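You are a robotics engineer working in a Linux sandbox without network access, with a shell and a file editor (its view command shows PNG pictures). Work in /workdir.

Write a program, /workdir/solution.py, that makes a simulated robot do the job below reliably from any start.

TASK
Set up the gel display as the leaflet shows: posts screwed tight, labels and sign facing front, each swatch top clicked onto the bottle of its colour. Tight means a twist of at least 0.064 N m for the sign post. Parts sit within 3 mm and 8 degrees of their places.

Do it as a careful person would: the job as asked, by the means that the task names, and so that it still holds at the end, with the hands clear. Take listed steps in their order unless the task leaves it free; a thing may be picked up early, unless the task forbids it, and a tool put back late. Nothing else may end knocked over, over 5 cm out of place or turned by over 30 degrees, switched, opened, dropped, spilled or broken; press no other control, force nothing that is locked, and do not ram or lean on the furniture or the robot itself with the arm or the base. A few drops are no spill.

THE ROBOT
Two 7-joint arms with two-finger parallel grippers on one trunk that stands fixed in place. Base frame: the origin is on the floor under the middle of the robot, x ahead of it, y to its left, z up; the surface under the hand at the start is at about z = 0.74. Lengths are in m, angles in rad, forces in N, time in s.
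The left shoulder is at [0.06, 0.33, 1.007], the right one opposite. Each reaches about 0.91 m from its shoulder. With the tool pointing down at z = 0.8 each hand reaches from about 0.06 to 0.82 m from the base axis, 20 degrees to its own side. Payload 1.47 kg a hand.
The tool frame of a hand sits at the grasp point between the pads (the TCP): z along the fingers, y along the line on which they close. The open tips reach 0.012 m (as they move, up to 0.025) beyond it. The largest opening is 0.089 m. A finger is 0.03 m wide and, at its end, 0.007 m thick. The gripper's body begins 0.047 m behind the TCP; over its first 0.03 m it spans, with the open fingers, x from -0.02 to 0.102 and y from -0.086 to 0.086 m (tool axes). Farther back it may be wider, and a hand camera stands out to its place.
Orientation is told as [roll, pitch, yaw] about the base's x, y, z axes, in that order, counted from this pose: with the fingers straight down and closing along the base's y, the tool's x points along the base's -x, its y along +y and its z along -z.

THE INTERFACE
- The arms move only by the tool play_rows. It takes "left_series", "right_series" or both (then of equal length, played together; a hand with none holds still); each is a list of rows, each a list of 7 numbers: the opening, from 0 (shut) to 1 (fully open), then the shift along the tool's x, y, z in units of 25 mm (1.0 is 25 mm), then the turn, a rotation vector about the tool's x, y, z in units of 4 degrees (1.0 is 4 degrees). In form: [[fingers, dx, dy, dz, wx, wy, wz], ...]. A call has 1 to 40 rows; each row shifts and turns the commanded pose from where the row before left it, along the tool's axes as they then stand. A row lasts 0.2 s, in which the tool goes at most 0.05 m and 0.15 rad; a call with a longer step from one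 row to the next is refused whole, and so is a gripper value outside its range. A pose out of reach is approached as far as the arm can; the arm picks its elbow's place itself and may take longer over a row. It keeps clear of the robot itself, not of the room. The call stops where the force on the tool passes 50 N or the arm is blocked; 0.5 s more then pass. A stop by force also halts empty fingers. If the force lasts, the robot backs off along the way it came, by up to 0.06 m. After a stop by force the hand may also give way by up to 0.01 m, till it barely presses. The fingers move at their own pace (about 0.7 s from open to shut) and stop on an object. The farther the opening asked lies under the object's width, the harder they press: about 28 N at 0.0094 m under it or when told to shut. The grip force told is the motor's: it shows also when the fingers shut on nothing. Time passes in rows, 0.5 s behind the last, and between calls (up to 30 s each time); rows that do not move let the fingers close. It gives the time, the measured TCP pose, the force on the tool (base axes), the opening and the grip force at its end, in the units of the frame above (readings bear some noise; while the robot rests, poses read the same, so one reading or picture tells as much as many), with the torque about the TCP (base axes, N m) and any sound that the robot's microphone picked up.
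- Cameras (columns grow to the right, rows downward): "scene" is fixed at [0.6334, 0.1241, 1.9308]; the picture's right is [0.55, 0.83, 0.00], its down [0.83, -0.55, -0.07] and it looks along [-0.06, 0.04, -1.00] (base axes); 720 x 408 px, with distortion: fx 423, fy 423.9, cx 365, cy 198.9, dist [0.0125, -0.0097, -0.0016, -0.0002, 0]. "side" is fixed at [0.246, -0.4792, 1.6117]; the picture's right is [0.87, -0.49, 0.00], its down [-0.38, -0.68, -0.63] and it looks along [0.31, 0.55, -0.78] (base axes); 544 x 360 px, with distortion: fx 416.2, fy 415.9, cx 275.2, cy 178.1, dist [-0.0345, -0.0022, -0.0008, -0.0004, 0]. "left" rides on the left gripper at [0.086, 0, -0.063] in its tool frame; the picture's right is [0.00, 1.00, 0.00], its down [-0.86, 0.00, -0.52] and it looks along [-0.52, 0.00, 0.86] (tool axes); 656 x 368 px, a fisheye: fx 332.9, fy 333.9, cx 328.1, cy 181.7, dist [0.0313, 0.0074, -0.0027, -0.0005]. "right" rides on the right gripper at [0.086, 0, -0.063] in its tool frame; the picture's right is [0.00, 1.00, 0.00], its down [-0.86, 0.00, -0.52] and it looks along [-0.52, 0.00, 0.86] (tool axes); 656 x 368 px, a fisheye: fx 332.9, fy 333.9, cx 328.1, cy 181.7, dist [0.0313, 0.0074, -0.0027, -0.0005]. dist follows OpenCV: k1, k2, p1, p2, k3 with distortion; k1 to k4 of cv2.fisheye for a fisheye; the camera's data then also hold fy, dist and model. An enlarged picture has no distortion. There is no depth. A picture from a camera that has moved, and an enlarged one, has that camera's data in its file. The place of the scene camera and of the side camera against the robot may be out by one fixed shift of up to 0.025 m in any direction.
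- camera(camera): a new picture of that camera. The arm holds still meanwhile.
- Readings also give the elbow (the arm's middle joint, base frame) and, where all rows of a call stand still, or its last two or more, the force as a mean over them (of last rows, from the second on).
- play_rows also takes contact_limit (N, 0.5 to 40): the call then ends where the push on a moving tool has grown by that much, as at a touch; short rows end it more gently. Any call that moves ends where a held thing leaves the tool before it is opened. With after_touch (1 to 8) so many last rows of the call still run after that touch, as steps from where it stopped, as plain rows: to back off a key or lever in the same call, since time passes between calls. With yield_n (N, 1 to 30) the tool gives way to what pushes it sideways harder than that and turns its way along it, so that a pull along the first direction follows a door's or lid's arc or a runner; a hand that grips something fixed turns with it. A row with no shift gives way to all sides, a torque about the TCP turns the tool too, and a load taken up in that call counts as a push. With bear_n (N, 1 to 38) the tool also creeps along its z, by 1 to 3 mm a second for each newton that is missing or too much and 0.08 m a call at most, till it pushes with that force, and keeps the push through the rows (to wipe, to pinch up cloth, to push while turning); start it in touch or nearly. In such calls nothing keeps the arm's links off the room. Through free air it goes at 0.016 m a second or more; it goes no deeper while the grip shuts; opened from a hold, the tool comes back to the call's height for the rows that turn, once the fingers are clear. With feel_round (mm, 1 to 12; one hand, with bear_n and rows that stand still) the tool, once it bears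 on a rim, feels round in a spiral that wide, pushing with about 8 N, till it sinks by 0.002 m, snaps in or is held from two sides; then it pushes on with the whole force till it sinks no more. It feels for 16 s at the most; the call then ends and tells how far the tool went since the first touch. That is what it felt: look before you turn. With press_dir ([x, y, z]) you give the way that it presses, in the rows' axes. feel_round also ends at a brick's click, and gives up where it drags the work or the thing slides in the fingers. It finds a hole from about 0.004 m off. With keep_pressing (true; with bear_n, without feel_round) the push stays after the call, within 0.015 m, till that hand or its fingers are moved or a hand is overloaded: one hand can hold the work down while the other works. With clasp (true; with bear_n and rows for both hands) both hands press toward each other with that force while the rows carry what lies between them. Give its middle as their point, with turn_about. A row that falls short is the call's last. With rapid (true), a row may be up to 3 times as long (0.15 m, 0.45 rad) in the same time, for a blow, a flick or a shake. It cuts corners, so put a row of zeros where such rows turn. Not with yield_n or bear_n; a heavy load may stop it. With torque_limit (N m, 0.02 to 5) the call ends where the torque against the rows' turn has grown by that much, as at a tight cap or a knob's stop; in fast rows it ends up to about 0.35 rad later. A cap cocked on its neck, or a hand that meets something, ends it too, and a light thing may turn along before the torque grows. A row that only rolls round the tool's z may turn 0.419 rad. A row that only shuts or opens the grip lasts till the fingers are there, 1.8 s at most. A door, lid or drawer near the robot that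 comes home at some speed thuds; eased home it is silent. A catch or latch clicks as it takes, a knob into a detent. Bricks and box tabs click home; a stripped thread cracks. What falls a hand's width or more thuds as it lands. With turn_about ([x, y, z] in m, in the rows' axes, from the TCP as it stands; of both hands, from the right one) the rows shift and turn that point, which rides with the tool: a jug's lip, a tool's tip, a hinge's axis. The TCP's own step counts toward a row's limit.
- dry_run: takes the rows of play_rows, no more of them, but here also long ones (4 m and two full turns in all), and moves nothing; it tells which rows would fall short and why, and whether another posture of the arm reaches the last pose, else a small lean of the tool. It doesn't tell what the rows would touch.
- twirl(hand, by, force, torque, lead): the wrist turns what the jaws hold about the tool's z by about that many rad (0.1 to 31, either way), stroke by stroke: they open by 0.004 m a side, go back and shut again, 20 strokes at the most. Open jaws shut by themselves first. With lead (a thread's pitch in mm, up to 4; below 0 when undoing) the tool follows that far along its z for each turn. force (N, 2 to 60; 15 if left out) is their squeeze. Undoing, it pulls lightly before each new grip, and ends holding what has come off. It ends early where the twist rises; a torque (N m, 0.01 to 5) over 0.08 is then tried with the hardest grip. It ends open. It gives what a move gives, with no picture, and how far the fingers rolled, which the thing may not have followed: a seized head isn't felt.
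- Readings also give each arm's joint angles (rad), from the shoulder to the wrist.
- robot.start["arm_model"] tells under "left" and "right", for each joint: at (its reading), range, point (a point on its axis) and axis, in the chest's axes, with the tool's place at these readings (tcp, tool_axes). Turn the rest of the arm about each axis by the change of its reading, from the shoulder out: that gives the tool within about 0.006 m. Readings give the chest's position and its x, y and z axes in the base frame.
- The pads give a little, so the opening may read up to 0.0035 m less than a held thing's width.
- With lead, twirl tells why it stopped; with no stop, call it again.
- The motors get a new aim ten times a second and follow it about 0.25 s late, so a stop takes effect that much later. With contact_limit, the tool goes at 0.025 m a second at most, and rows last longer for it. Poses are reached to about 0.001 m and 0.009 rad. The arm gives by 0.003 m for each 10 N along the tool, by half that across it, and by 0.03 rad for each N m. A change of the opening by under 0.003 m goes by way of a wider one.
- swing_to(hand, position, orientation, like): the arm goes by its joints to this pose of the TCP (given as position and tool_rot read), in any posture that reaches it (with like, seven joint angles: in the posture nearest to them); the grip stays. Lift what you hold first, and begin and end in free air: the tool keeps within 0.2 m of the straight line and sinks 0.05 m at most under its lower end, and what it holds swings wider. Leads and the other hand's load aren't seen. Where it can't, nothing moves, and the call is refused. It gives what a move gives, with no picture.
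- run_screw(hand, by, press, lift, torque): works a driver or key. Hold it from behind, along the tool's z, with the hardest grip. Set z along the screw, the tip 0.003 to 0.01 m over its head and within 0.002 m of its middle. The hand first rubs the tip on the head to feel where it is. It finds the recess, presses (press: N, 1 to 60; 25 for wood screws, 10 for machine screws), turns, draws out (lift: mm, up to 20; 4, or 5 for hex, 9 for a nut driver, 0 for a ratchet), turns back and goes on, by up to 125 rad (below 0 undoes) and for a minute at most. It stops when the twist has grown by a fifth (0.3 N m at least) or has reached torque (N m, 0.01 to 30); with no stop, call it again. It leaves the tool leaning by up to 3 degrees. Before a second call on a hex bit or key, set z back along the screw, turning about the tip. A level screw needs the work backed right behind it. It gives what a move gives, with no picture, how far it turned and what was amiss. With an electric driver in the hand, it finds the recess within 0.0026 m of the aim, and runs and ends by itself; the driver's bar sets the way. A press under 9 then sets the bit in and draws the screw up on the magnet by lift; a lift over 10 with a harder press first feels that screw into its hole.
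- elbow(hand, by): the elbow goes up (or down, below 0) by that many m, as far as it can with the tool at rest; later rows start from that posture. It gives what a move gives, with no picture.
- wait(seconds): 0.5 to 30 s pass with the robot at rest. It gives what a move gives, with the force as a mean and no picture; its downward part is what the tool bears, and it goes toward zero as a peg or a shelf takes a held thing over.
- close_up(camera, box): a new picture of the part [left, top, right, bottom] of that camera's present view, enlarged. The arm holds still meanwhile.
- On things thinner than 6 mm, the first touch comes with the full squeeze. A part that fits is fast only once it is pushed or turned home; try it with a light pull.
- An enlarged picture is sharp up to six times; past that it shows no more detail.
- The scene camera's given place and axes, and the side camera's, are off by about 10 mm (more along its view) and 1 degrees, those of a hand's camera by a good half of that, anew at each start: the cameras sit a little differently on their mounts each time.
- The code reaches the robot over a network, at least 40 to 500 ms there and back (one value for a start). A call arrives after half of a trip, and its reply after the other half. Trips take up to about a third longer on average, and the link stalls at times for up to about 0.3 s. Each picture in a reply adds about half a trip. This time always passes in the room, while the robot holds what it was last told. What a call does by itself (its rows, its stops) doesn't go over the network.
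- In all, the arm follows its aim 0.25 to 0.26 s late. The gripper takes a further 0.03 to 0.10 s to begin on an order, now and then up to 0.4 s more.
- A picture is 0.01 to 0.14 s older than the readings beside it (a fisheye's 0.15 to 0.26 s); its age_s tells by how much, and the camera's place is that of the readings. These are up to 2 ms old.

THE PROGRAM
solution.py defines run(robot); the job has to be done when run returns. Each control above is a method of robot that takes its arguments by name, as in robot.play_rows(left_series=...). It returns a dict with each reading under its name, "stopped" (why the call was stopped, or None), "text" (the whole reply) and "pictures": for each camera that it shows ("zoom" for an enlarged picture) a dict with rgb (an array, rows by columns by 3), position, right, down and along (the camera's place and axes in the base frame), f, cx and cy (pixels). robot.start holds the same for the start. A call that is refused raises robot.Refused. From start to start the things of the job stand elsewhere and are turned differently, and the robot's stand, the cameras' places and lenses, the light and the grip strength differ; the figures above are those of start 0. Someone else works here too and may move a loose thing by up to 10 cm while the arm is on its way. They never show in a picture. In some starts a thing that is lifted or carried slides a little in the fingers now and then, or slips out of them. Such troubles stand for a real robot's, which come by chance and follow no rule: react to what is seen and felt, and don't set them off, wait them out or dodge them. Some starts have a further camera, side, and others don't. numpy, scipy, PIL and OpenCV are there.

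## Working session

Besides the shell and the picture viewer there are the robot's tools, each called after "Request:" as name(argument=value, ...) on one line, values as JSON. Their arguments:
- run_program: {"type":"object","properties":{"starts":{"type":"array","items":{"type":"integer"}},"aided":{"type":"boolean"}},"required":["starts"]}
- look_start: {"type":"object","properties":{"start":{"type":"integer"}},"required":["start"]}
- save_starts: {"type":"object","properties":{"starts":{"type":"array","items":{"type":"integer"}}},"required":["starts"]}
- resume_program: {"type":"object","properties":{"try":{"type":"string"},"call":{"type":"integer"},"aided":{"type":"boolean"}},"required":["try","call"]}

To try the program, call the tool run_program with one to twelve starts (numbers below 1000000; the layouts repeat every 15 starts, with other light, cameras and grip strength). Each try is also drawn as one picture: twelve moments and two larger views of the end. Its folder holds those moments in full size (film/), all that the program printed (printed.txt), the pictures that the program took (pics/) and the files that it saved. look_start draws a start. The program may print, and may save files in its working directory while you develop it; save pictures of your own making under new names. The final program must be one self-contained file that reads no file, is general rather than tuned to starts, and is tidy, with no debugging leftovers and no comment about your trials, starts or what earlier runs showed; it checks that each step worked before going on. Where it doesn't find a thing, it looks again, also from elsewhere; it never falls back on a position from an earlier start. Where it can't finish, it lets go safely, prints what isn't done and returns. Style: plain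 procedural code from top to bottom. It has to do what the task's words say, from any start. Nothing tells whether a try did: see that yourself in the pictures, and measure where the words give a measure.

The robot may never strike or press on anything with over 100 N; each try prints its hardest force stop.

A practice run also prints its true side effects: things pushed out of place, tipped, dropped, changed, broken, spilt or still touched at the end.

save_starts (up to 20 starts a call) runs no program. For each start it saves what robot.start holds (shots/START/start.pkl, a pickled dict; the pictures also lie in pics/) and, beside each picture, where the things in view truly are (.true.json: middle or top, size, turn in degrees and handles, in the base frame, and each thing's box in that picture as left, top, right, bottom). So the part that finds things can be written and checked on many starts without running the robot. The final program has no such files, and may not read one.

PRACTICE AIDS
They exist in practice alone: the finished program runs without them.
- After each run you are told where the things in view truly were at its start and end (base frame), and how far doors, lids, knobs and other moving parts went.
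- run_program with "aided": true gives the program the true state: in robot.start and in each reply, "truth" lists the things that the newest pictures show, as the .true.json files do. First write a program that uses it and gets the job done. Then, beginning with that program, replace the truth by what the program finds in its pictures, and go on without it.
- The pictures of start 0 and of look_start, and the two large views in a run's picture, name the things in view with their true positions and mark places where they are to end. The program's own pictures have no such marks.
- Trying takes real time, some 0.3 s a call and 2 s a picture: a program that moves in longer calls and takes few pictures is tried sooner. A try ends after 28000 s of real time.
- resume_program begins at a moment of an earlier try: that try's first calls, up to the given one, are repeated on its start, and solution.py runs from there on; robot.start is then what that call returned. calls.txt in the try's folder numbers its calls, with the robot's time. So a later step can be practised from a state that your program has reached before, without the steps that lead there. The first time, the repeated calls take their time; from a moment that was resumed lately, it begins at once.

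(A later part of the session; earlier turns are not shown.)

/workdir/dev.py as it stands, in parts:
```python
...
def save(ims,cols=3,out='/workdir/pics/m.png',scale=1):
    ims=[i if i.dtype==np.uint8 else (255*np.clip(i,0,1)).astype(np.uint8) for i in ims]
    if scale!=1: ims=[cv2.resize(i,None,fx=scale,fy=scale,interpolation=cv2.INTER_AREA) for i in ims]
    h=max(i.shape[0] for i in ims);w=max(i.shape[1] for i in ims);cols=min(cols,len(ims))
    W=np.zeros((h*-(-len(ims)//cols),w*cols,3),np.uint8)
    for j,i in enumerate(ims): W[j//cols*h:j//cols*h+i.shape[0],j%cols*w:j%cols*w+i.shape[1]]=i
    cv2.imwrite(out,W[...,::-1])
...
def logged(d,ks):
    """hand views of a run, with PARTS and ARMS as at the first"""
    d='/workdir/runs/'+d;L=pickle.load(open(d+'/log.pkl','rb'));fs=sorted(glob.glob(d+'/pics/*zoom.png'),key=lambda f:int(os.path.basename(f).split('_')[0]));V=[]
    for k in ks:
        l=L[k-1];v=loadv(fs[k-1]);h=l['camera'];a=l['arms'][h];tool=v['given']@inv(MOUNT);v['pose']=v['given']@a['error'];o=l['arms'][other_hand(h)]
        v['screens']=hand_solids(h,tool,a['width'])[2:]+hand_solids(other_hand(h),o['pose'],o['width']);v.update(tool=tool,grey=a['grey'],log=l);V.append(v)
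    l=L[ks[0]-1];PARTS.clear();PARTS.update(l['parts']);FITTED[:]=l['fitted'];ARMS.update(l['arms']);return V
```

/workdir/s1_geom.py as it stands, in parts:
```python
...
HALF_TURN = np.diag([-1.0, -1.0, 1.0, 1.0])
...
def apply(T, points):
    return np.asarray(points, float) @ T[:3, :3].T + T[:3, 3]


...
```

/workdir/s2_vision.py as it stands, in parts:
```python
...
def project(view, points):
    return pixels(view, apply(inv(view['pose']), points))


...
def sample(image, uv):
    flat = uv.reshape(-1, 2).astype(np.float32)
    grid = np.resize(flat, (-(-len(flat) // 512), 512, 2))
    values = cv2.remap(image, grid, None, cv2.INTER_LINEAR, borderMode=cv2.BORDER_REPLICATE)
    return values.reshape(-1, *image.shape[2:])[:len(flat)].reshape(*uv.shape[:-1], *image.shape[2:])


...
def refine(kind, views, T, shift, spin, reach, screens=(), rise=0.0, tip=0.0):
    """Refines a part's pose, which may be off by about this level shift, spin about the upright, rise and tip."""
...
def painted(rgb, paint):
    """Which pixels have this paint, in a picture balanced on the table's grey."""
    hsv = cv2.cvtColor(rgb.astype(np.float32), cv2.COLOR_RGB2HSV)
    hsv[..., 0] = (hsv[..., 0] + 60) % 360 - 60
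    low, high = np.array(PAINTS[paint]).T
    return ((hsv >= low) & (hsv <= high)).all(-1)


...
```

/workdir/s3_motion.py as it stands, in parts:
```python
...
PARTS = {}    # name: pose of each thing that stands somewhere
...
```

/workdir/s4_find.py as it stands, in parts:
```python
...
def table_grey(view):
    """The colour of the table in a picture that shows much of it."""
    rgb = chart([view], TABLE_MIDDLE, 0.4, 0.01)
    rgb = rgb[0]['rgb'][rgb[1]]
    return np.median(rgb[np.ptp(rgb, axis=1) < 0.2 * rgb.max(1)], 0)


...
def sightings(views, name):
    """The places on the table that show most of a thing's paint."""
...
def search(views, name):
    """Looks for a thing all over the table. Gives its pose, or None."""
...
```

```bash
cd /workdir; sed -n 340,700p s5_job.py; cat dbg.py
```

```text
    travel(robot, hand, tool_for(hand, shifted(T, (SLIDE[kind_of(load['name'])] + margin) * UP)))
    held, share, _ = fit_load(robot, hand, [hand])
    if share > HELD:
        load['pose'] = held if apart(held, load['pose'])[0] > 2.2 * MM else load['pose']
    lower(robot, hand, T, 2.0)
    open_to(robot, hand, ARMS[hand]['width'] + 4 * MM)
    let_go(robot, hand)
    if lean_of(T) < 1:
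        PARTS[load['name']] = standing(*PARTS[load['name']][:2, 3], yaw_of(T))


def move_aside(robot, name, keep_clear=()):
    """Stands a small part on a free place of the table. Tells whether a grip was found for that."""
    hand = nearer_hand(robot, PARTS[name][:3, 3])
    if name not in FITTED:
        inspect(robot, hand, name)
    found = choose(robot, hand, name, [], keep_clear)
    if found:
        hand, way, place, _ = found
        FITTED[:] = [other for other in FITTED if other != name]
        pick_up(robot, hand, name, way)
        set_down(robot, hand, place)
    return bool(found)


def make_room(robot, name):
    """Moves away the nearest to a part of the bottles and tops that are not yet clicked together."""
    movable = [other for other in PARTS if kind_of(other) in ('bottle', 'top') and other != name
               and f'{colour_of(other)} top' not in FITTED]
    gaps = {other: gap(solids_of(other), solids_of(name), 0.1) for other in movable}
    for other in sorted(gaps, key=gaps.get):
        if gaps[other] < (0.03 if other in FITTED else 0.1):
            if move_aside(robot, other, placed([rod(None, 70, -50, 100)], pose(PARTS[name][:3, 3]))):
                return
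    raise Setback(f'no grip was found for the {name}')


def on_display(name):
    """Whether a small part has fallen on the plinth or the riser."""
    return (name in PARTS and kind_of(name) in SMALL and not at_place(name)
            and support(middle_of(kind_of(name), PARTS[name]), 'holder') > TABLE_Z)


def clear_display(robot):
    for name in open_steps():
        while on_display(name):
            if not move_aside(robot, name):
                make_room(robot, name)


# ---------------------------------------------------------------- bringing the plinth within reach

PLINTH_GYRATION = 0.085


def flat_points(points):
    points = np.asarray(points)
    return points[..., 0] + 1j * points[..., 1]


def strain(middle, way):
    """By how much a plinth lies out of the upright reach of either hand, or too near; places are complex numbers."""
    ends = middle[..., None] + way[..., None] * flat_points([*STUDS, (-93, FRONT_Y), (93, FRONT_Y)]) * MM
    corners = middle[..., None] + way[..., None] * flat_points(oblong(140, 76, 0))
    far = np.max([abs(ends - flat_points(SHOULDER[hand])).max(-1) for hand in HANDS], 0)
    return np.maximum(far - 0.665, 0.285 - corners.real.min(-1))


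def plan_pull():
    """A peg and a path along which to pull it, with the plinth's poses on the way and the small parts in it."""
    P = PARTS['plinth']
    options = list(itertools.product(flat_points(PEGS) * MM, np.arange(0.33, 0.62, 0.015), np.arange(-0.15, 0.16, 0.015),
                                     (-0.6, -0.3, 0, 0.3, 0.6)))
    peg, x, y, bend = np.array(options).T
    way = np.full(len(peg), np.exp(1j * yaw_of(P)))
    start = flat_points(P[:3, 3]) + way * peg
    k = np.linspace(0, 1, 25)[:, None]
    path = start + (x + 1j * y - start) * (k + 1j * bend * k * (1 - k))
    ways = [way]
    for step in np.diff(path, axis=0):
        ways.append(ways[-1] * np.exp(1j * (np.conj(ways[-1] * peg) * step).imag / (PLINTH_GYRATION ** 2 + abs(peg) ** 2)))
    ways = np.array(ways)
    middles = path - ways * peg
    cost = abs(np.diff(path, axis=0)).sum(0) + 20 * np.maximum(0, strain(middles[-1], ways[-1]) + 0.015)
    in_way = {}
    for name in PARTS.keys() - {'plinth'}:
        corners = flat_points(box_of(name)[::2][[0, 1, 3, 2, 0]])
        small = kind_of(name) in ('bottle', 'top')
        outline = corners[:4].mean(keepdims=True) if small else np.linspace(corners[:-1], corners[1:], 9).ravel()
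        local = (outline[:, None, None] - middles) / ways
        clear = np.hypot(np.maximum(abs(local.real) - 0.14, 0), np.maximum(abs(local.imag) - 0.076, 0)).min(0)
        touches = (clear < np.minimum(clear[0] - 3 * MM, 0.04 if small else 0.02)).any(0)
        if small:
            in_way[name] = touches | (clear[-1] < 0.03)
        cost = cost + (0.15 * in_way[name] if small else 10 * touches)
    pick = cost.argmin()
    poses = [standing(m.real, m.imag, np.angle(w)) for m, w in zip(middles[:, pick], ways[:, pick])]
    return (peg[pick].real, peg[pick].imag, 0), poses, sorted(name for name in in_way if in_way[name][pick])


def pull(robot, peg, poses):
    """Pinches a peg and draws the plinth along."""
    points = [apply(T, peg) for T in poses]
    hand = nearer_hand(robot, points[0])
    arm, around, options = ARMS[hand], obstacles(hand, 'plinth'), []
    for spin, tilt in itertools.product(np.arange(24) * np.pi / 12, (0, 0.2, -0.2)):
        way = grip(0.0095, 0.02, 0.0245, spin, tilt, at=peg[:2])
        tools = [shifted(poses[0] @ way['pose'], point - points[0]) for point in points[::4]]
        if all(reachable(hand, T) and reachable(hand, T @ pose((0, 0, -0.05))) for T in tools):
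            clear = min(gap(hand_solids(hand, T, way['opening']), around) for T in tools)
            creep = abs(unit(points[-1] - points[0]) @ tools[0][:3, 0])
            options.append((abs(tilt) + 0.1 * abs(roll_of(hand, tools[3])) + 0.3 * creep - 30 * clear, clear, way))
    if not options or min(options, key=lambda option: option[0])[1] < 5 * MM:
        raise Setback('no grip was found for the plinth')
    way = min(options, key=lambda option: option[0])[2]
    close_on(robot, hand, 'plinth', way)
    try:
        if abs(arm['width'] - way['width']) > 5 * MM:
            raise Setback('the peg was missed')
        tools = [shifted(arm['pose'], point - points[0]) for point in points]
        move(robot, hand, [row for A, B in zip(tools, tools[1:]) for row in rows_between(A, B, 0.008)])
        relocate('plinth', poses[-1])
    finally:
        open_to(robot, hand, way['opening'])
        line(robot, hand, arm['pose'] @ pose((0, 0, -0.05)))


def bring_plinth(robot):
    """Step 1: stands the plinth where both hands reach all of it."""
    for _ in range(4):
        P = PARTS['plinth']
        if strain(flat_points(P[:3, 3]), np.exp(1j * yaw_of(P))) < (0.01 if FITTED else 0):
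            return
        peg, poses, in_way = plan_pull()
        path = [body for T in poses[::2] for body in placed(SHAPES['plinth']['solids'][:1], T)]
        for name in in_way:
            if not move_aside(robot, name, path):
                raise Setback(f'no grip was found to move the {name} aside')
        pull(robot, peg, poses)
        survey(robot)
    raise Setback('the plinth is not within reach')


# ---------------------------------------------------------------- the job

DEPTH = {'post': 0.010, 'riser': 0.012, 'bottle': 0.008, 'top': 0.010, 'sign': 0.009}


def call_watcher(robot, hand):
    """Brings the other hand's camera to see the load from the side. Gives the hands that see it."""
    watcher, tool = other_hand(hand), ARMS[hand]['pose']
    side = tool[:2, 1] * np.sign(tool[:2, 1] @ (SHOULDER[watcher] - tool[:3, 3])[:2])
    box = box_of(ARMS[hand]['load']['name'], carried(hand))
    travel(robot, watcher, viewpoint(watcher, box, 0.28, 1.0, np.arctan2(side[1], side[0])))
    return [hand, watcher]


def seat(robot, hand, name, spin):
    """Takes the load to its place and works it home. Spin is the turn about its axis that it may keep."""
    kind, base, arm = kind_of(name), base_of(name), ARMS[hand]
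    eyes = [hand]
    for tries in range(3):
        travel(robot, hand, tool_for(hand, shifted(goal_of(name) @ spin, (DEPTH[kind] + SLIDE[kind] + 2 * MM) * UP)))
        if len(eyes) == 1 and (tries or kind in ('post', 'sign')):
            eyes = call_watcher(robot, hand)
        views = measure_load(robot, hand, eyes, 0.035)
        screens = surroundings(base) + placed(SHAPES[kind]['solids'], carried(hand))
        T, share = refine(kind_of(base), views, PARTS[base], 1.5 * MM, 0.005, 3 * MM, screens)
        if share < SURE[kind_of(base)]:
            raise Setback(f'the {base} has moved')
        relocate(base, T)
        replies = [lower(robot, hand, goal_of(name) @ spin)]
        check_hold(hand)
        for options in ({}, {'feel_round': 3}):
            if off_goal(name, carried(hand))[1] > 2.5 * MM:
                replies.append(press(robot, hand, 8, **options))
        replies.append(press(robot, hand, 10))
        clicked = any(reply.get('heard') for reply in replies)
        if kind == 'top' and not clicked:
            clicked = press(robot, hand, 18).get('heard')
        press(robot, hand, 1)
        if kind == 'top' and clicked:
            return
        held, share, _ = fit_load(robot, hand, eyes[-1:])
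        aside, high, _ = off_goal(name, arm['pose'] @ held if share > SURE[kind] else carried(hand))
        if aside < 4.5 * MM and high < 4 * MM:
            return
        if not raise_load(robot, hand, DEPTH[kind] + 0.012 - high):
            press(robot, hand, 10)
            press(robot, hand, 1)
            return
    raise Setback(f'the {name} would not go home')


def fetch(robot, name):
    """Brings a loose part to its place and lets it go there. Gives the hand that did it."""
    for _ in range(6):
        if name not in PARTS:
            raise Setback(f'the {name} was not seen')
        hand = nearer_hand(robot, PARTS[name][:3, 3])
        stands = inspect(robot, hand, name)
        found = choose(robot, hand, name, goals_of(name) if stands else [])
        if not found:
            make_room(robot, name)
            continue
        hand, way, place, final = found
        pick_up(robot, hand, name, way)
        if final:
            seat(robot, hand, name, inv(goal_of(name)) @ place)
            let_go(robot, hand)
            rest(robot, other_hand(hand))
            return hand
        set_down(robot, hand, place)
    raise Setback(f'the {name} could not be brought to its place')


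def adjust(robot, name):
    """Turns a part that stands at its place to the front, and presses it home. Gives the hand that did it."""
    pair = [part for part in (f'{colour_of(name)} top', f'{colour_of(name)} bottle') if at_place(part)]
    name = pair[0] if pair else name
    hand, way = grip_in_place(robot, name)
    take_hold(robot, hand, name, way)
    check_hold(hand)
    if pair:    # a clicked top and its bottle turn as one
        turn = np.mean([wrap(yaw_of(PARTS['plinth']) - yaw_of(PARTS.get(part, carried(hand)))) for part in pair])
        line(robot, hand, tool_for(hand, swivelled(carried(hand), turn)))
        PARTS.update({part: swivelled(PARTS[part], turn) for part in pair[1:]})
    press(robot, hand, 12)
    press(robot, hand, 1)
    let_go(robot, hand)
    return hand


def install(robot, name):
    """Fits a part, and checks by sight that it sits well."""
    kind = kind_of(name)
    hand = adjust(robot, name) if at_place(name) else fetch(robot, name)
    for again, turn in ((True, 0.06 if kind == 'bottle' else 0.12), (True, 0.12), (False, 0.12)):
        view = look(robot, hand, near(box_of(name), ARMS[hand]['pose'][:3, 3], 0.13))
        if not see_at_place(robot, hand, name, [view], SURE[kind]):
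            break
        if sits_well(name, turn):
            FITTED.append(name)
            return
        if not again or kind not in ('bottle', 'top'):
            break
        hand = adjust(robot, name)
    raise Setback(f'the {name} does not sit well in its place')


def tighten(robot, name):
    """Screws a post that stands on its stud tight."""
    hand, way = grip_in_place(robot, name)
    close_on(robot, hand, name, way)
    tight = any('rose to the torque' in note(robot.twirl(hand=hand, by=25, force=20, torque=0.1, lead=1.0))['text']
                for _ in range(3))
    open_to(robot, hand, way['opening'])
    line(robot, hand, shifted(ARMS[hand]['pose'], 0.06 * UP), 0.008)
    if not tight:
        raise Setback(f'the {name} did not get tight')
    TIGHT.append(name)
    PARTS[name] = goal_of(name)
    sight_plinth(robot, hand)


def free_hand(robot, hand):
    """Puts what a hand still holds on the table."""
    arm = ARMS[hand]
    note(robot.wait(seconds=0.5))
    if not arm['load'] or arm['width'] < 5 * MM:
        arm['load'] = None
        return open_to(robot, hand, max(arm['width'], 0.04))
    rest(robot, other_hand(hand))
    name = arm['load']['name']
    if not raise_load(robot, hand, 0.015) and arm['width'] > 5 * MM:
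        press(robot, hand, 2)
        return let_go(robot, hand)
    for posture in (np.eye(4), shifted(resting(kind_of(name), carried(hand)), 6 * MM * UP)):
        found = way_station(hand, name, [arm['load']['way']], posture)
        if found:
            return set_down(robot, hand, found[1], 0.04)
    raise Setback(f'no place was found to put down the {name}')


def open_steps():
    return [name for name in STEPS if name not in FITTED or name in POSTS and name not in TIGHT]


def work(robot):
    """Does the steps that are still open, in the leaflet's order."""
    clear_display(robot)
    if 'riser' not in FITTED:
        bring_plinth(robot)
    for name in open_steps():
        if name not in FITTED:
            install(robot, name)
        if name in POSTS:
            tighten(robot, name)
    audit(robot)
    if open_steps():
        raise Setback('the last look shows that not all sits well')


def attempt(step, *arguments):
    """Runs a step, and tells whether it went through. No trouble may keep the robot from letting go safely."""
    try:
        step(*arguments)
        return True
    except Exception as trouble:
        print('Setback:', str(trouble)[:90])
        return False


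def carry_on(robot):
    for hand in HANDS:
        free_hand(robot, hand)
    (survey if SCENE['tied'] else get_bearings)(robot)
    work(robot)


def run(robot):
    for hand in HANDS:
        ARMS[hand] = {'opening': 1.0, 'drift': np.eye(4), 'error': np.eye(4), 'grey': np.ones(3), 'load': None}
    note(robot.start)
    for hand in HANDS:
        attempt(swing, robot, hand, rest_pose(hand))
    setbacks = []
    while setbacks.count(len(open_steps())) < 5 and not attempt(carry_on, robot):
        setbacks.append(len(open_steps()))
    for step, hand in itertools.product((free_hand, rest), HANDS):
        attempt(step, robot, hand)
    print('Not done: ' + ', '.join(open_steps()) if open_steps() else 'The display is set up.')


# ======== development hooks (not part of the final program)
import pickle as _pk, time as _time, sys as _sys, traceback as _tb
np.set_printoptions(precision=4, suppress=True, linewidth=200)
LOG = []; TRUTH = {}; _F = open('debug.txt', 'w'); _N = [0, 0.0, 0]
def say(*a): print(f'{_N[0]:4d} {_N[1]:6.1f}', *a, file=_F, flush=True)
def _truth(reply):
    seen = {}
    for t in reply.get('truth') or []:
        k = seen[t['name']] = seen.get(t['name'], -1) + 1
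        TRUTH[t['name'] + (str(k) if t['name'] == 'sign post' else '')] = t
def _chain(depth=2):
    fr = _sys._getframe(depth); chain = []
    while fr and fr.f_code.co_name != 'run' and len(chain) < 9:
        if not fr.f_code.co_name.startswith(('<', '_')): chain.append(fr.f_code.co_name)
        fr = fr.f_back
    return chain
def _p(T): return f'({T[0,3]*1000:.1f} {T[1,3]*1000:.1f} {T[2,3]*1000:.1f} y{np.degrees(yaw_of(T)):.1f} l{np.degrees(lean_of(T)):.1f})'
CMD = {}
def _read(r, h):
    T = pose(r[h + '_position']); T[:3, :3] = Rotation.from_euler('xyz', r[h + '_tool_rot']).as_matrix() @ DOWN; return T
def _track(name, kw, r):
    if name in ('close_up', 'camera', 'wait'): return
    for h in HANDS:
        if name == 'play_rows' and h + '_series' in kw and h in CMD and not r['stopped'] and 'bear_n' not in kw:
            for row in kw[h + '_series']: CMD[h] = CMD[h] @ pose(np.array(row[1:4]) * .025, np.array(row[4:]) * np.radians(4))
            c = _chain()
            if 'close_on' in c and 'open_to' not in c: D = inv(CMD[h]) @ _read(r, h); CMD['e'] = CMD.get('e', [])[-1:] + [(D[:3, 3] * 1000).round(1)]
        elif h + '_series' in kw or kw.get('hand') == h: CMD[h] = _read(r, h)
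class _Spy:
    def __init__(self, robot): self._r = robot; self.start = robot.start; self.Refused = robot.Refused; _truth(robot.start)
    def __getattr__(self, name):
        f = getattr(self._r, name)
        def call(**kw):
            _N[0] += 1
            r = f(**kw); _truth(r); _track(name, kw, r); _N[1] = r.get('t', _N[1])
            if name == 'close_up':
                _N[2] += 1
                LOG.append(dict(n=_N[0], camera=kw['camera'], chain=_chain(), truth=dict(TRUTH), fits=[], fitted=list(FITTED),
                                arms={h: dict(a, load=a['load'] and dict(a['load'])) for h, a in ARMS.items()}, parts=dict(PARTS), scene=SCENE['error']))
            elif r.get('stopped') or r.get('heard') or name in ('twirl', 'elbow', 'swing_to') or any(k in kw for k in ('bear_n', 'contact_limit')):
                h = kw.get('hand') or ('left' if 'left_series' in kw else 'right')
                say(' ', name, '<'.join(_chain()[:3]), {k: v for k, v in kw.items() if 'series' not in k and k not in ('position', 'orientation', 'like', 'press_dir', 'hand')},
                    'z', r[h + '_position'][2], 'F', r[h + '_contact_force'], 'w', r[h + '_width'], *(f'{k}={str(v)[:90]}' for k, v in r.items() if v and (k in ('stopped', 'heard', 'fingers rolled') or 'since' in k)),
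                    *([np.array(r[h + '_joint angles']).round(1)] if name in ('elbow', 'swing_to') else []))
            return r
        return call
def _wrap(name, before=None, after=None):
    f = globals()[name]
    def g(*a, **k):
        if before: before(*a, **k)
        r = f(*a, **k)
        if after: after(r, *a, **k)
        return r
    g.__code__ = g.__code__.replace(co_name='_w'); globals()[name] = g
def _true(name):
    k = kind_of(name); P = PARTS.get(name)
    c = [t for n, t in TRUTH.items() if k in n.rstrip('01').split()[-1:] and (k not in ('bottle', 'top') or n.split()[0] == name.split()[0])]
    if not c or P is None: return ''
    t = min(c, key=lambda t: norm(np.array(t['centre'][:2]) - P[:2, 3]))
    return f"true ({t['centre'][0]*1000:.0f} {t['centre'][1]*1000:.0f} {t['foot_top_z'][0]*1000:.0f} y{t['yaw']:.0f} l{t['tilt']:.0f})"
def _refined(r, kind, views, T, *a, **k):
    c = _chain(3)
    if c[0] in ('search', 'nail_side', 'fallen_pose') or c[:2] == ['best', 'search']: return
    if c[0] == 'best': c = c[1:]
    if c[0] == 'fallen_pose': return
    if 'audit' in c and c[0] != 'audit' and r[1] > .85 and apart(r[0], T)[0] < .002 and apart(r[0], T)[1] < .07: LOG[-1]['fits'].append((kind, r[0])); return
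    LOG[-1]['fits'].append((kind, r[0])); say('  refine', c[0], kind, f'pic{_N[2]} share {r[1]:.2f} d', ((r[0] - T)[:3, 3] * 1000).round(1), f'{np.degrees(apart(r[0], T)[1]):.1f}')
_wrap('refine', after=_refined)
_wrap('align', after=lambda r, *a: _chain(3)[0] not in ('refine', 'fit_load') and say('  align', _chain(3)[0], f'pic{_N[2]} share {r[1]:.2f} p', (r[0] * 1000).round(1)))
_wrap('inspect', after=lambda r, robot, hand, name: say(' inspected', name, _p(PARTS[name]), _true(name)))
_wrap('calibrate', after=lambda r, robot, hand: say('calibrated', hand, _p(PARTS['plinth']), _true('plinth')))
_wrap('close_on', before=lambda robot, hand, name, way: say(' close_on', hand, name, f"cost {np.degrees(way['cost']):.0f} roll {roll_of(hand, PARTS[name] @ way['pose']):.2f}"),
      after=lambda r, robot, hand, name, way: say('  width', ARMS[hand]['width'], 'err', ((ARMS[hand]['pose'] - PARTS[name] @ way['pose'])[:3, 3] * 1000).round(1), 'lag', *CMD.get('e', [])))
def _loaded(r, robot, hand, eyes, *a):
    ld = ARMS[hand]['load']; C = ARMS[hand]['pose'] @ r[0]; n = ld['name']
    for l in LOG[-len(eyes):]: l['fits'].append((kind_of(n), C))
    try: o = off_goal(n, C); o = f'off {o[0]*1000:.1f} {o[1]*1000:.1f} {np.degrees(o[2]):.1f}' if o[0] < .05 else ''
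    except KeyError: o = ''
    t = [t for m, t in TRUTH.items() if kind_of(n) in m and (kind_of(n) not in ('bottle', 'top') or m.split()[0] == n.split()[0])]
    mid = apply(C, box_of(n, np.eye(4)).mean(0))
    if t: t = min(t, key=lambda t: norm(t['centre'] - mid)); o += f" true-fit {((t['centre'] - mid) @ ARMS[hand]['pose'][:3, :3] * 1000).round(1)}"
    say(f'  load pic{_N[2]} share {r[1]:.2f} d', ((r[0] - ld['pose'])[:3, 3] * 1000).round(1), f"{np.degrees(apart(r[0], ld['pose'])[1]):.1f}", o)
_wrap('fit_load', after=_loaded)
_wrap('install', before=lambda robot, name: say('INSTALL', name), after=lambda r, robot, name: say(' done', name, _p(PARTS[name]), _true(name)))
_wrap('move_aside', before=lambda robot, name, *a: say('ASIDE', name))
_wrap('set_down', before=lambda robot, hand, T, *a: say(' set_down', _p(T)))
_wrap('pull', before=lambda robot, peg, poses: say('PULL', _p(poses[0]), _p(poses[-1])))
_wrap('find_all', after=lambda r, view, names: say('found', 'missing', [n for n in names if n not in PARTS], 'plinth' in PARTS and _p(PARTS['plinth'])))
def _fallen(r, views, name):
    say('  fallen', f'pic{_N[2]} share {r[1]:.2f}', r[0] is not None and _p(r[0]))
    for l in LOG[-3:]: l['fits'] += [(kind_of(name), r[0])] if r[0] is not None else []
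_wrap('fallen_pose', after=_fallen)
_wrap('plan_rescue', after=lambda r, hand, name, *a: say('  rescue', hand, r and f"w {r[0]['width']} tilt {np.degrees(r[0]['tilt']):.0f} -> {_p(r[1])}"))
_wrap('adjust', before=lambda robot, name: say('ADJUST', name))
_wrap('make_room', before=lambda robot, name: say('ROOM', name))
_wrap('audit', after=lambda r, robot: say('AUDIT there', len(r), 'fitted', len(FITTED)))
_attempt = attempt
def attempt(step, *a):
    def traced(*a):
        try: step(*a)
        except Exception as e:
            if not isinstance(e, _Setback): say('ERROR', _tb.format_exc())
            raise
    return _attempt(traced, *a)
_Setback = Setback
class Setback(_Setback):
    def __init__(self, text):
        super().__init__(text)
        if _chain()[0] != 'plan': say('SETBACK', text, '<'.join(_chain()))
_run = run
def run(robot):
    t0 = _time.process_time()
    try: _run(_Spy(robot))
    except Exception as e:
        say(_tb.format_exc()); print('ERROR', repr(e))
    finally:
        _pk.dump(LOG, open('log.pkl', 'wb')); say('cpu', round(_time.process_time() - t0))
```

```bash
cd /workdir; cat dev.py; cat dv.sh; grep -n "did not get" -B8 -A6 runs/030_start128/debug.txt | cut -c1-220 | head -70
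```

```text
import json,glob,pickle,time,sys,os
for _f in ('s1_geom.py','s2_vision.py'): exec(open('/workdir/'+_f).read())
np.set_printoptions(precision=3, suppress=True, linewidth=170)
def loadv(f,E=np.eye(4)):
    c=json.load(open(f.replace('.png','.json')))
    rgb=cv2.imread(f)[:,:,::-1].astype(np.float32)/255
    T=camera_pose(c)
    return dict(rgb=rgb,f=c['f'],centre=np.array([c['cx'],c['cy']]),pose=T@E,given=T,screens=[],file=f)
def overlay(view,items,scale=1,gamma=0.7,screens=()):
    im=(255*np.clip(view['rgb'],0,1)**gamma).astype(np.uint8)
    im=cv2.resize(im,None,fx=scale,fy=scale,interpolation=cv2.INTER_CUBIC)
    for kind,T in items:
        Tc=inv(view['pose'])@T
        pts,n,c=edges(SHAPES[kind] if isinstance(kind,str) else kind,view,Tc,list(screens)+view['screens'])
        for u,v in (pixels(view,apply(Tc,pts))+0.5)*scale-0.5:
            cv2.circle(im,(int(round(u*16)),int(round(v*16))),12,(0,255,0),-1,cv2.LINE_AA,4)
    return im
def save(ims,cols=3,out='/workdir/pics/m.png',scale=1):
    ims=[i if i.dtype==np.uint8 else (255*np.clip(i,0,1)).astype(np.uint8) for i in ims]
    if scale!=1: ims=[cv2.resize(i,None,fx=scale,fy=scale,interpolation=cv2.INTER_AREA) for i in ims]
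    h=max(i.shape[0] for i in ims);w=max(i.shape[1] for i in ims);cols=min(cols,len(ims))
    W=np.zeros((h*-(-len(ims)//cols),w*cols,3),np.uint8)
    for j,i in enumerate(ims): W[j//cols*h:j//cols*h+i.shape[0],j%cols*w:j%cols*w+i.shape[1]]=i
    cv2.imwrite(out,W[...,::-1])
for _f in ('s3_motion.py','s4_find.py','s5_job.py'): exec(open('/workdir/'+_f).read())
def loadrun(d):
    L=pickle.load(open(d+'/log.pkl','rb'));fs=sorted(glob.glob(d+'/pics/*zoom.png'),key=lambda f:int(os.path.basename(f).split('_')[0]))
    assert len(L)==len(fs),(len(L),len(fs))
    V=[]
    for l,f in zip(L,fs):
        v=loadv(f);v.update(l)
        if l['camera'] in HANDS:
            a=l['arms'][l['camera']];v['tool']=v['given']@inv(MOUNT);v['pose']=v['given']@a['error']
            v['screens']=hand_solids(l['camera'],v['tool'],a['width'])[2:];v['grey']=a.get('grey')
        V.append(v)
    return V
def tpose(t): return standing(t['centre'][0], t['centre'][1], np.radians(t['yaw']), t['foot_top_z'][0])
def devcal(V,hand,T0,screens=()):
    W=[v for v in V if v['camera']==hand and v['tag']=='display plinth']
    def place(p,v): return inv(v['given']@pose(p[:3],p[3:6]))@T0@standing(p[6],p[7],p[8],0)
    p,s=align(SHAPES['plinth'],W,place,[.006,.006,.012]+[.012]*3+[.02,.02,.1],0.02,screens)
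    E=pose(p[:3],p[3:6])
    for v in V:
        if v['camera']==hand: v['pose']=v['given']@E
    return p,s,T0@standing(p[6],p[7],p[8],0),W
def calibrated(r):
    V=loadrun(r);T0=tpose(V[0]['truth']['display plinth']);P={}
    for h in HANDS: P[h]=devcal(V,h,T0)[2]
    return V,P
def element_fit(el,items,spread,reach=0.002,others=()):
    """items: (view, pose); fits shift(3, mm) and growth of half size (3, mm) of one solid or mark"""
    pts=el.get('corners',el.get('outline'));mid=(pts.max(0)+pts.min(0))/2;half=np.maximum(np.ptp(pts,axis=0)/2,1e-3)
    shape={'solids':[el] if 'corners' in el else [],'marks':[] if 'corners' in el else [el]}
    W=[dict(v,T=T,screens=v['screens']+placed(list(others) if 'corners' in el else [],T)) for v,T in items]
    def place(p,v):
        A=np.diag(np.r_[1+p[3:]/half,1]);return inv(v['pose'])@v['T']@pose(mid+p[:3])@A@pose(-mid)
    p,s=align(shape,W,place,np.array(spread)*MM+1e-7,reach)
    return np.round((mid+p[:3])*1000,2),np.round((half+p[3:])*1000,2),round(s,2)
def shot(i,zoom=1.9):
    c=pickle.load(open(f'/workdir/shots/{i}/start.pkl','rb'))['pictures']['scene']
    H,W=c['rgb'].shape[:2];f=c['f']*zoom;ce=np.array([c['cx'],c['cy']])*zoom
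    u,v=np.meshgrid(np.arange(int(W*zoom)),np.arange(int(H*zoom)))
    uv=raw_pixels(c,np.c_[((u-ce[0])/f).ravel(),((v-ce[1])/f).ravel(),np.ones(u.size)]).reshape(*u.shape,2).astype('f4')
    rgb=cv2.remap(c['rgb'],uv,None,cv2.INTER_CUBIC).astype('f4')/255
    th=json.load(open(f'/workdir/shots/{i}/pics/000_scene.true.json'))['things']
    return dict(rgb=rgb,f=f,centre=ce,pose=camera_pose(c),given=camera_pose(c),screens=[],things=th,zoom=zoom)

def pics(d,ks,scale=.5,cols=4,all=False):
    L=pickle.load(open(d+'/log.pkl','rb'));fs=sorted(glob.glob(d+'/pics/*zoom.png'),key=lambda f:int(os.path.basename(f).split('_')[0]));ims=[]
    for k in ks:
        l=L[k-1];v=loadv(fs[k-1])
        if l['camera'] in HANDS:
            a=l['arms'][l['camera']];v['pose']=v['given']@a['error'];v['screens']=hand_solids(l['camera'],v['given']@inv(MOUNT),a['width'])[2:]
        else: v['pose']=l['scene']@v['given']
        im=overlay(v,[(kind_of(n),T) for n,T in l['parts'].items()] if all else l['fits']);cv2.putText(im,f"{k} {l['chain'][1:3]}",(5,25),0,.7,(255,255,0),2);ims.append(im)
    save(ims,cols,scale=scale)

def scene_of(d,k):
    """scene view whose last tile is picture k, with PARTS as they then were"""
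    L=pickle.load(open(d+'/log.pkl','rb'));fs=sorted(glob.glob(d+'/pics/*zoom.png'),key=lambda f:int(os.path.basename(f).split('_')[0]))
    tiles=[loadv(f) for f in fs[k-4:k]];view=chart(tiles,TABLE_MIDDLE,0.72,1.3*MM)[0]
    view.update(given=view['pose'],pose=L[k-1]['scene']@view['pose']);view['grey']=table_grey(view)
    PARTS.clear();PARTS.update(L[k-1]['parts']);FITTED[:]=L[k-1]['fitted'];ARMS.update(L[k-1]['arms']);view['truth']=L[k-1]['truth'];return view

def crop(d,k,box=None,size=400,all=False):
    d='/workdir/runs/'+d
    L=pickle.load(open(d+'/log.pkl','rb'));fs=sorted(glob.glob(d+'/pics/*zoom.png'),key=lambda f:int(os.path.basename(f).split('_')[0]))
    l=L[k-1];v=loadv(fs[k-1]);a=l['arms'][l['camera']];v['pose']=v['given']@a['error'];v['screens']=hand_solids(l['camera'],v['given']@inv(MOUNT),a['width'])[2:]
    im=overlay(v,[(kind_of(n),T) for n,T in l['parts'].items()] if all else l['fits'],scale=1)
    if box: im=im[box[1]:box[3],box[0]:box[2]]
    im=cv2.resize(im,(size,size),interpolation=cv2.INTER_AREA if not box else cv2.INTER_CUBIC);cv2.putText(im,f"{d.split('start')[-1]}: {k}",(5,20),0,.6,(255,255,0),2);return im
def truths(d,name,ks):
    L=pickle.load(open('/workdir/runs/'+d+'/log.pkl','rb'))
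    for k in ks: t=L[k-1]['truth'].get(name,{});print(d,k,L[k-1]['camera'],t.get('centre'),t.get('yaw'),t.get('tilt'))

def logged(d,ks):
    """hand views of a run, with PARTS and ARMS as at the first"""
    d='/workdir/runs/'+d;L=pickle.load(open(d+'/log.pkl','rb'));fs=sorted(glob.glob(d+'/pics/*zoom.png'),key=lambda f:int(os.path.basename(f).split('_')[0]));V=[]
    for k in ks:
        l=L[k-1];v=loadv(fs[k-1]);h=l['camera'];a=l['arms'][h];tool=v['given']@inv(MOUNT);v['pose']=v['given']@a['error'];o=l['arms'][other_hand(h)]
        v['screens']=hand_solids(h,tool,a['width'])[2:]+hand_solids(other_hand(h),o['pose'],o['width']);v.update(tool=tool,grey=a['grey'],log=l);V.append(v)
    l=L[ks[0]-1];PARTS.clear();PARTS.update(l['parts']);FITTED[:]=l['fitted'];ARMS.update(l['arms']);return V
#!/bin/bash
# terse view of debug.txt: dv.sh RUN FROM TO
sed -n "/$2/,/${3:-NEVER}/p" /workdir/runs/$1/debug.txt | sed -E "s/play_rows play<//; s/stopped=stopped in row ([0-9]+) \((left|right) hand\): /stop\1 /; s/the force on the tool changed.*/touch/; s/it sank and bears again.*since the/sank/; s/\{'contact_limit': ([0-9.]+)\}/cl\1/; s/<install//; s/ +/ /g" | cut -c1-170
209- 295 1050.1   play_rows play<lower<seat {'contact_limit': 3.0} z 0.8666 F [-0.2, 0.5, 1.3] w 0.0176 stopped=stopped in row 20 (left hand): the force on the tool changed by as much as was asked; the 
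210- 296 1052.0   play_rows play<press<seat {'bear_n': 10} z 0.8666 F [-0.1, 1.0, 7.8] w 0.0176
211- 297 1053.9   play_rows play<press<seat {'bear_n': 1} z 0.8667 F [-0.5, 0.2, 0.2] w 0.0176
212- 298 1053.9   load pic78 share 0.94 d [ 0.7  0.1 -0. ] 0.8 off 0.5 0.5 0.6 true-fit [-0.9 -0.9  0.5]
213- 301 1057.8   refine see_at_place bottle pic79 share 0.94 d [0.2 1.  0. ] 0.2
214- 301 1057.8  done green bottle (583.3 -14.1 796.0 y-9.5 l0.0) true (584 -14 796 y-9 l0)
215- 301 1057.8 INSTALL red top
216- 302 1059.5   elbow travel<rest<nearer_hand {'by': 0.3} z 0.901 F [1.0, 0.1, 0.5] w 0.0336 [ 3.1 -0.9 -2.1  1.4 -0.7  1.3 -1. ]
217: 304 1062.8 SETBACK the left hand did not get to its place travel<rest<nearer_hand<fetch<install<work<carry_on<traced<attempt
218- 309 1069.2   elbow travel<rest<overview {'by': 0.3} z 1.0127 F [0.8, -0.3, 0.2] w 0.0396 [ 3.1 -1.  -1.6  1.1 -1.1  1.8 -0.9]
219: 310 1070.3 SETBACK the left hand did not get to its place travel<rest<overview<survey<carry_on<traced<attempt<attempt
220- 315 1076.2   elbow travel<rest<overview {'by': 0.3} z 1.0153 F [0.0, -0.2, -0.4] w 0.0396 [ 3.1 -1.  -1.6  1.1 -1.1  1.8 -0.9]
221- 317 1086.8   swing_to swing<rest<overview {} z 1.0198 F [-0.2, -0.2, -0.3] w 0.0396 [-0.6 -0.7 -0.2  2.5 -0.2  1.4  0.2]
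222- 321 1086.8   refine survey plinth pic83 share 1.00 d [-0.8  0.   0. ] 0.5
223- 324 1099.3   elbow travel<audit<survey {'by': 0.3} z 1.0208 F [-0.5, -0.3, 0.5] w 0.0402 [ 0.2 -0.7  0.3  2.5  0.3  1.1  2. ]
224- 326 1103.5   refine audit plinth pic85 share 1.00 d [0.1 1.3 0. ] 0.0
225- 326 1103.5   refine see_at_place top pic85 share 0.43 d [-0.7  5.2 -3.1] 3.3
```

```bash
cd /workdir; head -20 runs/030_start132/debug.txt | cut -c1-200
```

```text
   1    3.4   swing_to swing<traced<attempt {} z 1.0194 F [0.4, 0.1, -0.3] w 0.089 [-0.6 -0.7 -0.2  2.5 -0.2  1.4  0.2]
   2    7.2   swing_to swing<traced<attempt {} z 1.0202 F [0.3, -0.6, 0.6] w 0.0889 [-0.6 -0.7 -0.2  2.5 -0.2  1.4  0.2]
  10   12.4 found missing [] (534.9 7.7 740.0 y-5.8 l0.0)
  12   30.0 found missing ['plinth'] False
  12   30.0 SETBACK the plinth was not seen from near by get_bearings<carry_on<traced<attempt<attempt
  21   47.6 found missing [] (534.9 7.7 740.0 y-5.8 l0.0)
  23   64.8 found missing [] (519.8 10.1 740.0 y-6.3 l0.0)
  23   64.8   align tie_scene pic10 share 1.00 p [ 1.6 -1.7 -7.5 14.4  0.6  0.2]
  23   64.8 found missing [] (519.8 10.1 740.0 y-6.3 l0.0)
  33  127.8   align fit pic15 share 0.99 p [-3.   0.5 16.  -5.  -0.5  7.8 -3.5  5.9 12.9]
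  33  127.8   align fit pic15 share 0.78 p [-2.9  0.4 16.  -5.4 -0.7  8.2  3.5 -5.9 12.5]
  33  127.8 calibrated left (516.9 16.3 740.0 y-5.6 l0.0) true (517 16 740 y-6 l0)
  46  177.0   align fit pic20 share 0.99 p [-2.3 -2.2 -3.4 -1.6 -4.9  0.7  0.2 -0.4 -0.4]
  46  177.0   align fit pic20 share 0.80 p [-2.2 -2.4 -3.4 -2.1 -5.1  0.8 -0.2  0.3 -0.6]
  46  177.0 calibrated right (517.1 15.9 740.0 y-5.6 l0.0) true (517 16 740 y-6 l0)
  46  177.0   align tie_scene pic20 share 1.00 p [-0.1  0.3  0.7 10.3  1.   0. ]
  46  177.0 found missing [] (517.1 15.9 740.0 y-5.6 l0.0)
  46  177.0 PULL (517.1 15.9 740.0 y-5.6 l0.0) (461.4 3.8 740.0 y-6.2 l0.0)
  48  209.0  close_on left plinth cost 44 roll 0.88
  52  222.5   refine close_on plinth pic21 share 1.00 d [-0.1 -0.1  0. ] 0.1
```

```bash
cd /workdir; export OMP_NUM_THREADS=1; cat > t48.py <<'E'
exec(open("dev.py").read())
ims=[]
for k in (5,10):
    v=logged('030_start132',[k])[0]; P=PARTS['plinth']; g=table_grey(v); v['grey']=g
    print(k,'grey',g, 'pose',P[:3,3])
    uv=project(v,apply(P,[[0,0.03,0.022],[0.1,0.03,0.022],[-0.1,0.03,.022]])); c=sample(cv2.GaussianBlur(v['rgb'],(0,0),3),uv)/g
    print(cv2.cvtColor(c[None].astype('f4'),cv2.COLOR_RGB2HSV))
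    print(sightings([v],'plinth'))
    T=search([v],'plinth'); print(T if T is None else T[:3,3])
    for r in (0.02,0.03,0.04):
        print(r,[(T[:3,3],round(s,2)) for T,s in (refine('plinth',[v],Q,0.02,0.05,r) for Q in (P,P@HALF_TURN))])
    ims+= [v['rgb'], np.repeat(painted(v['rgb']/g,'cream')[...,None],3,2).astype('f4')]
save(ims,4,scale=.5)
E
python3 t48.py
```

```text
5 grey [0.375 0.398 0.412] pose [0.535 0.008 0.74 ]
[[[40.812  0.079  1.465]
  [41.688  0.079  1.394]
  [39.808  0.077  1.53 ]]]
[array([0.507, 0.026, 0.74 ]), array([ 0.654, -0.037,  0.74 ]), array([0.348, 0.011, 0.74 ]), array([0.636, 0.122, 0.74 ]), array([0.417, 0.158, 0.74 ])]
None
0.02 [(array([0.519, 0.008, 0.74 ]), np.float64(0.49)), (array([0.519, 0.009, 0.74 ]), np.float64(0.39))]
0.03 [(array([0.519, 0.008, 0.74 ]), np.float64(0.49)), (array([0.519, 0.009, 0.74 ]), np.float64(0.4))]
0.04 [(array([0.519, 0.008, 0.74 ]), np.float64(0.49)), (array([0.519, 0.009, 0.74 ]), np.float64(0.39))]
10 grey [0.35  0.371 0.384] pose [0.535 0.008 0.74 ]
[[[40.337  0.079  1.446]
  [41.946  0.076  1.401]
  [38.16   0.074  1.53 ]]]
[array([0.507, 0.026, 0.74 ]), array([ 0.654, -0.037,  0.74 ]), array([0.348, 0.011, 0.74 ]), array([0.636, 0.122, 0.74 ]), array([0.417, 0.158, 0.74 ])]
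[0.52 0.01 0.74]
0.02 [(array([0.519, 0.008, 0.74 ]), np.float64(0.5)), (array([0.52 , 0.009, 0.74 ]), np.float64(0.41))]
0.03 [(array([0.519, 0.008, 0.74 ]), np.float64(0.5)), (array([0.52 , 0.009, 0.74 ]), np.float64(0.4))]
0.04 [(array([0.519, 0.008, 0.74 ]), np.float64(0.5)), (array([0.52 , 0.009, 0.74 ]), np.float64(0.4))]
```

```bash
cd /workdir; ls runs | sed 's/_start.*//' | uniq -c | tr '\n' ' '; echo; grep -h "SETBACK" runs/02[2-9]_*/debug.txt runs/030*/debug.txt | sed -E 's/^ *[0-9]+ +[0-9.]+ SETBACK //; s/ [a-z_]+<.*//; s/(red|orange|yellow|green|teal|blue|purple|pink) /X /; s/(left|right)/H/' | sort | uniq -c | sort -rn | head -40; grep -l "plinth has moved\|peg was missed\|could not be set" runs/*/debug.txt
```

```text
      1 003       1 004       1 005       1 006       1 007       1 008       1 009       1 010       1 011       1 012       1 013       1 014       4 015       2 017       4 018       4 019       1 020       6 021       8 022       1 023       4 024       4 025       8 026       8 027       8 028       8 029      12 030 
     59 dropped
     23 the X top is not where it was seen
     22 no grip was found for the X top
     17 no grip was found for the first post at its place
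     11 the X top has moved
      8 the sign was not seen
      8 the riser is not where it was seen
      7 the riser has moved
      7 the X top is not Hly in the right hand
      5 the sign has moved
      5 the H hand met something at the X top
      4 the peg was missed
      4 the last look shows that not all sits well
      4 the X top could not be brought to its place
      4 the H hand did not get to its place
      4 no free way for the H hand
      3 the second post is not where it was seen
      3 the front of the X top was not made out
      3 the X top has slid in the H hand
      2 the fingers met something at the X top
      2 the X bottle is not Hly in the left hand
      2 the H hand was stopped: stopped in row 7 (right hand): the held thing left the tool; the commanded pose is now the measuX one
      2 the H hand was stopped: stopped in row 10 (left hand): the held thing left the tool; the commanded pose is now the measuX one
      1 the riser has slid in the H hand
      1 the plinth was not seen from near by
      1 the first post is not where it was seen
      1 the first post does not stand in its place
      1 the H hand was stopped: stopped in row 9 (right hand): the held thing left the tool; the commanded pose is now the measuX one
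      1 the H hand was stopped: stopped in row 8 (left hand): the held thing left the tool; the commanded pose is now the measuX one
      1 the H hand was stopped: stopped in row 32 (left hand): the held thing left the tool; the commanded pose is now the measuX one
      1 the H hand was stopped: stopped in row 3 (left hand): the held thing left the tool; the commanded pose is now the measuX one
      1 the H hand was stopped: stopped in row 24 (left hand): the held thing left the tool; the commanded pose is now the measuX one
      1 the H hand was stopped: stopped in row 22 (right hand): the held thing left the tool; the commanded pose is now the measuX one
      1 the H hand was stopped: stopped in row 21 (right hand): the held thing left the tool; the commanded pose is now the measuX one
      1 the H hand was stopped: stopped in row 12 (right hand): the held thing left the tool; the commanded pose is now the measuX one
      1 the H hand was stopped: stopped in row 12 (left hand): the held thing left the tool; the commanded pose is now the measuX one
      1 the H hand was stopped: stopped in row 11 (left hand): the held thing left the tool; the commanded pose is now the measuX one
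      1 no grip was found for the X bottle
runs/017_start13/debug.txt
runs/022_start9/debug.txt
```

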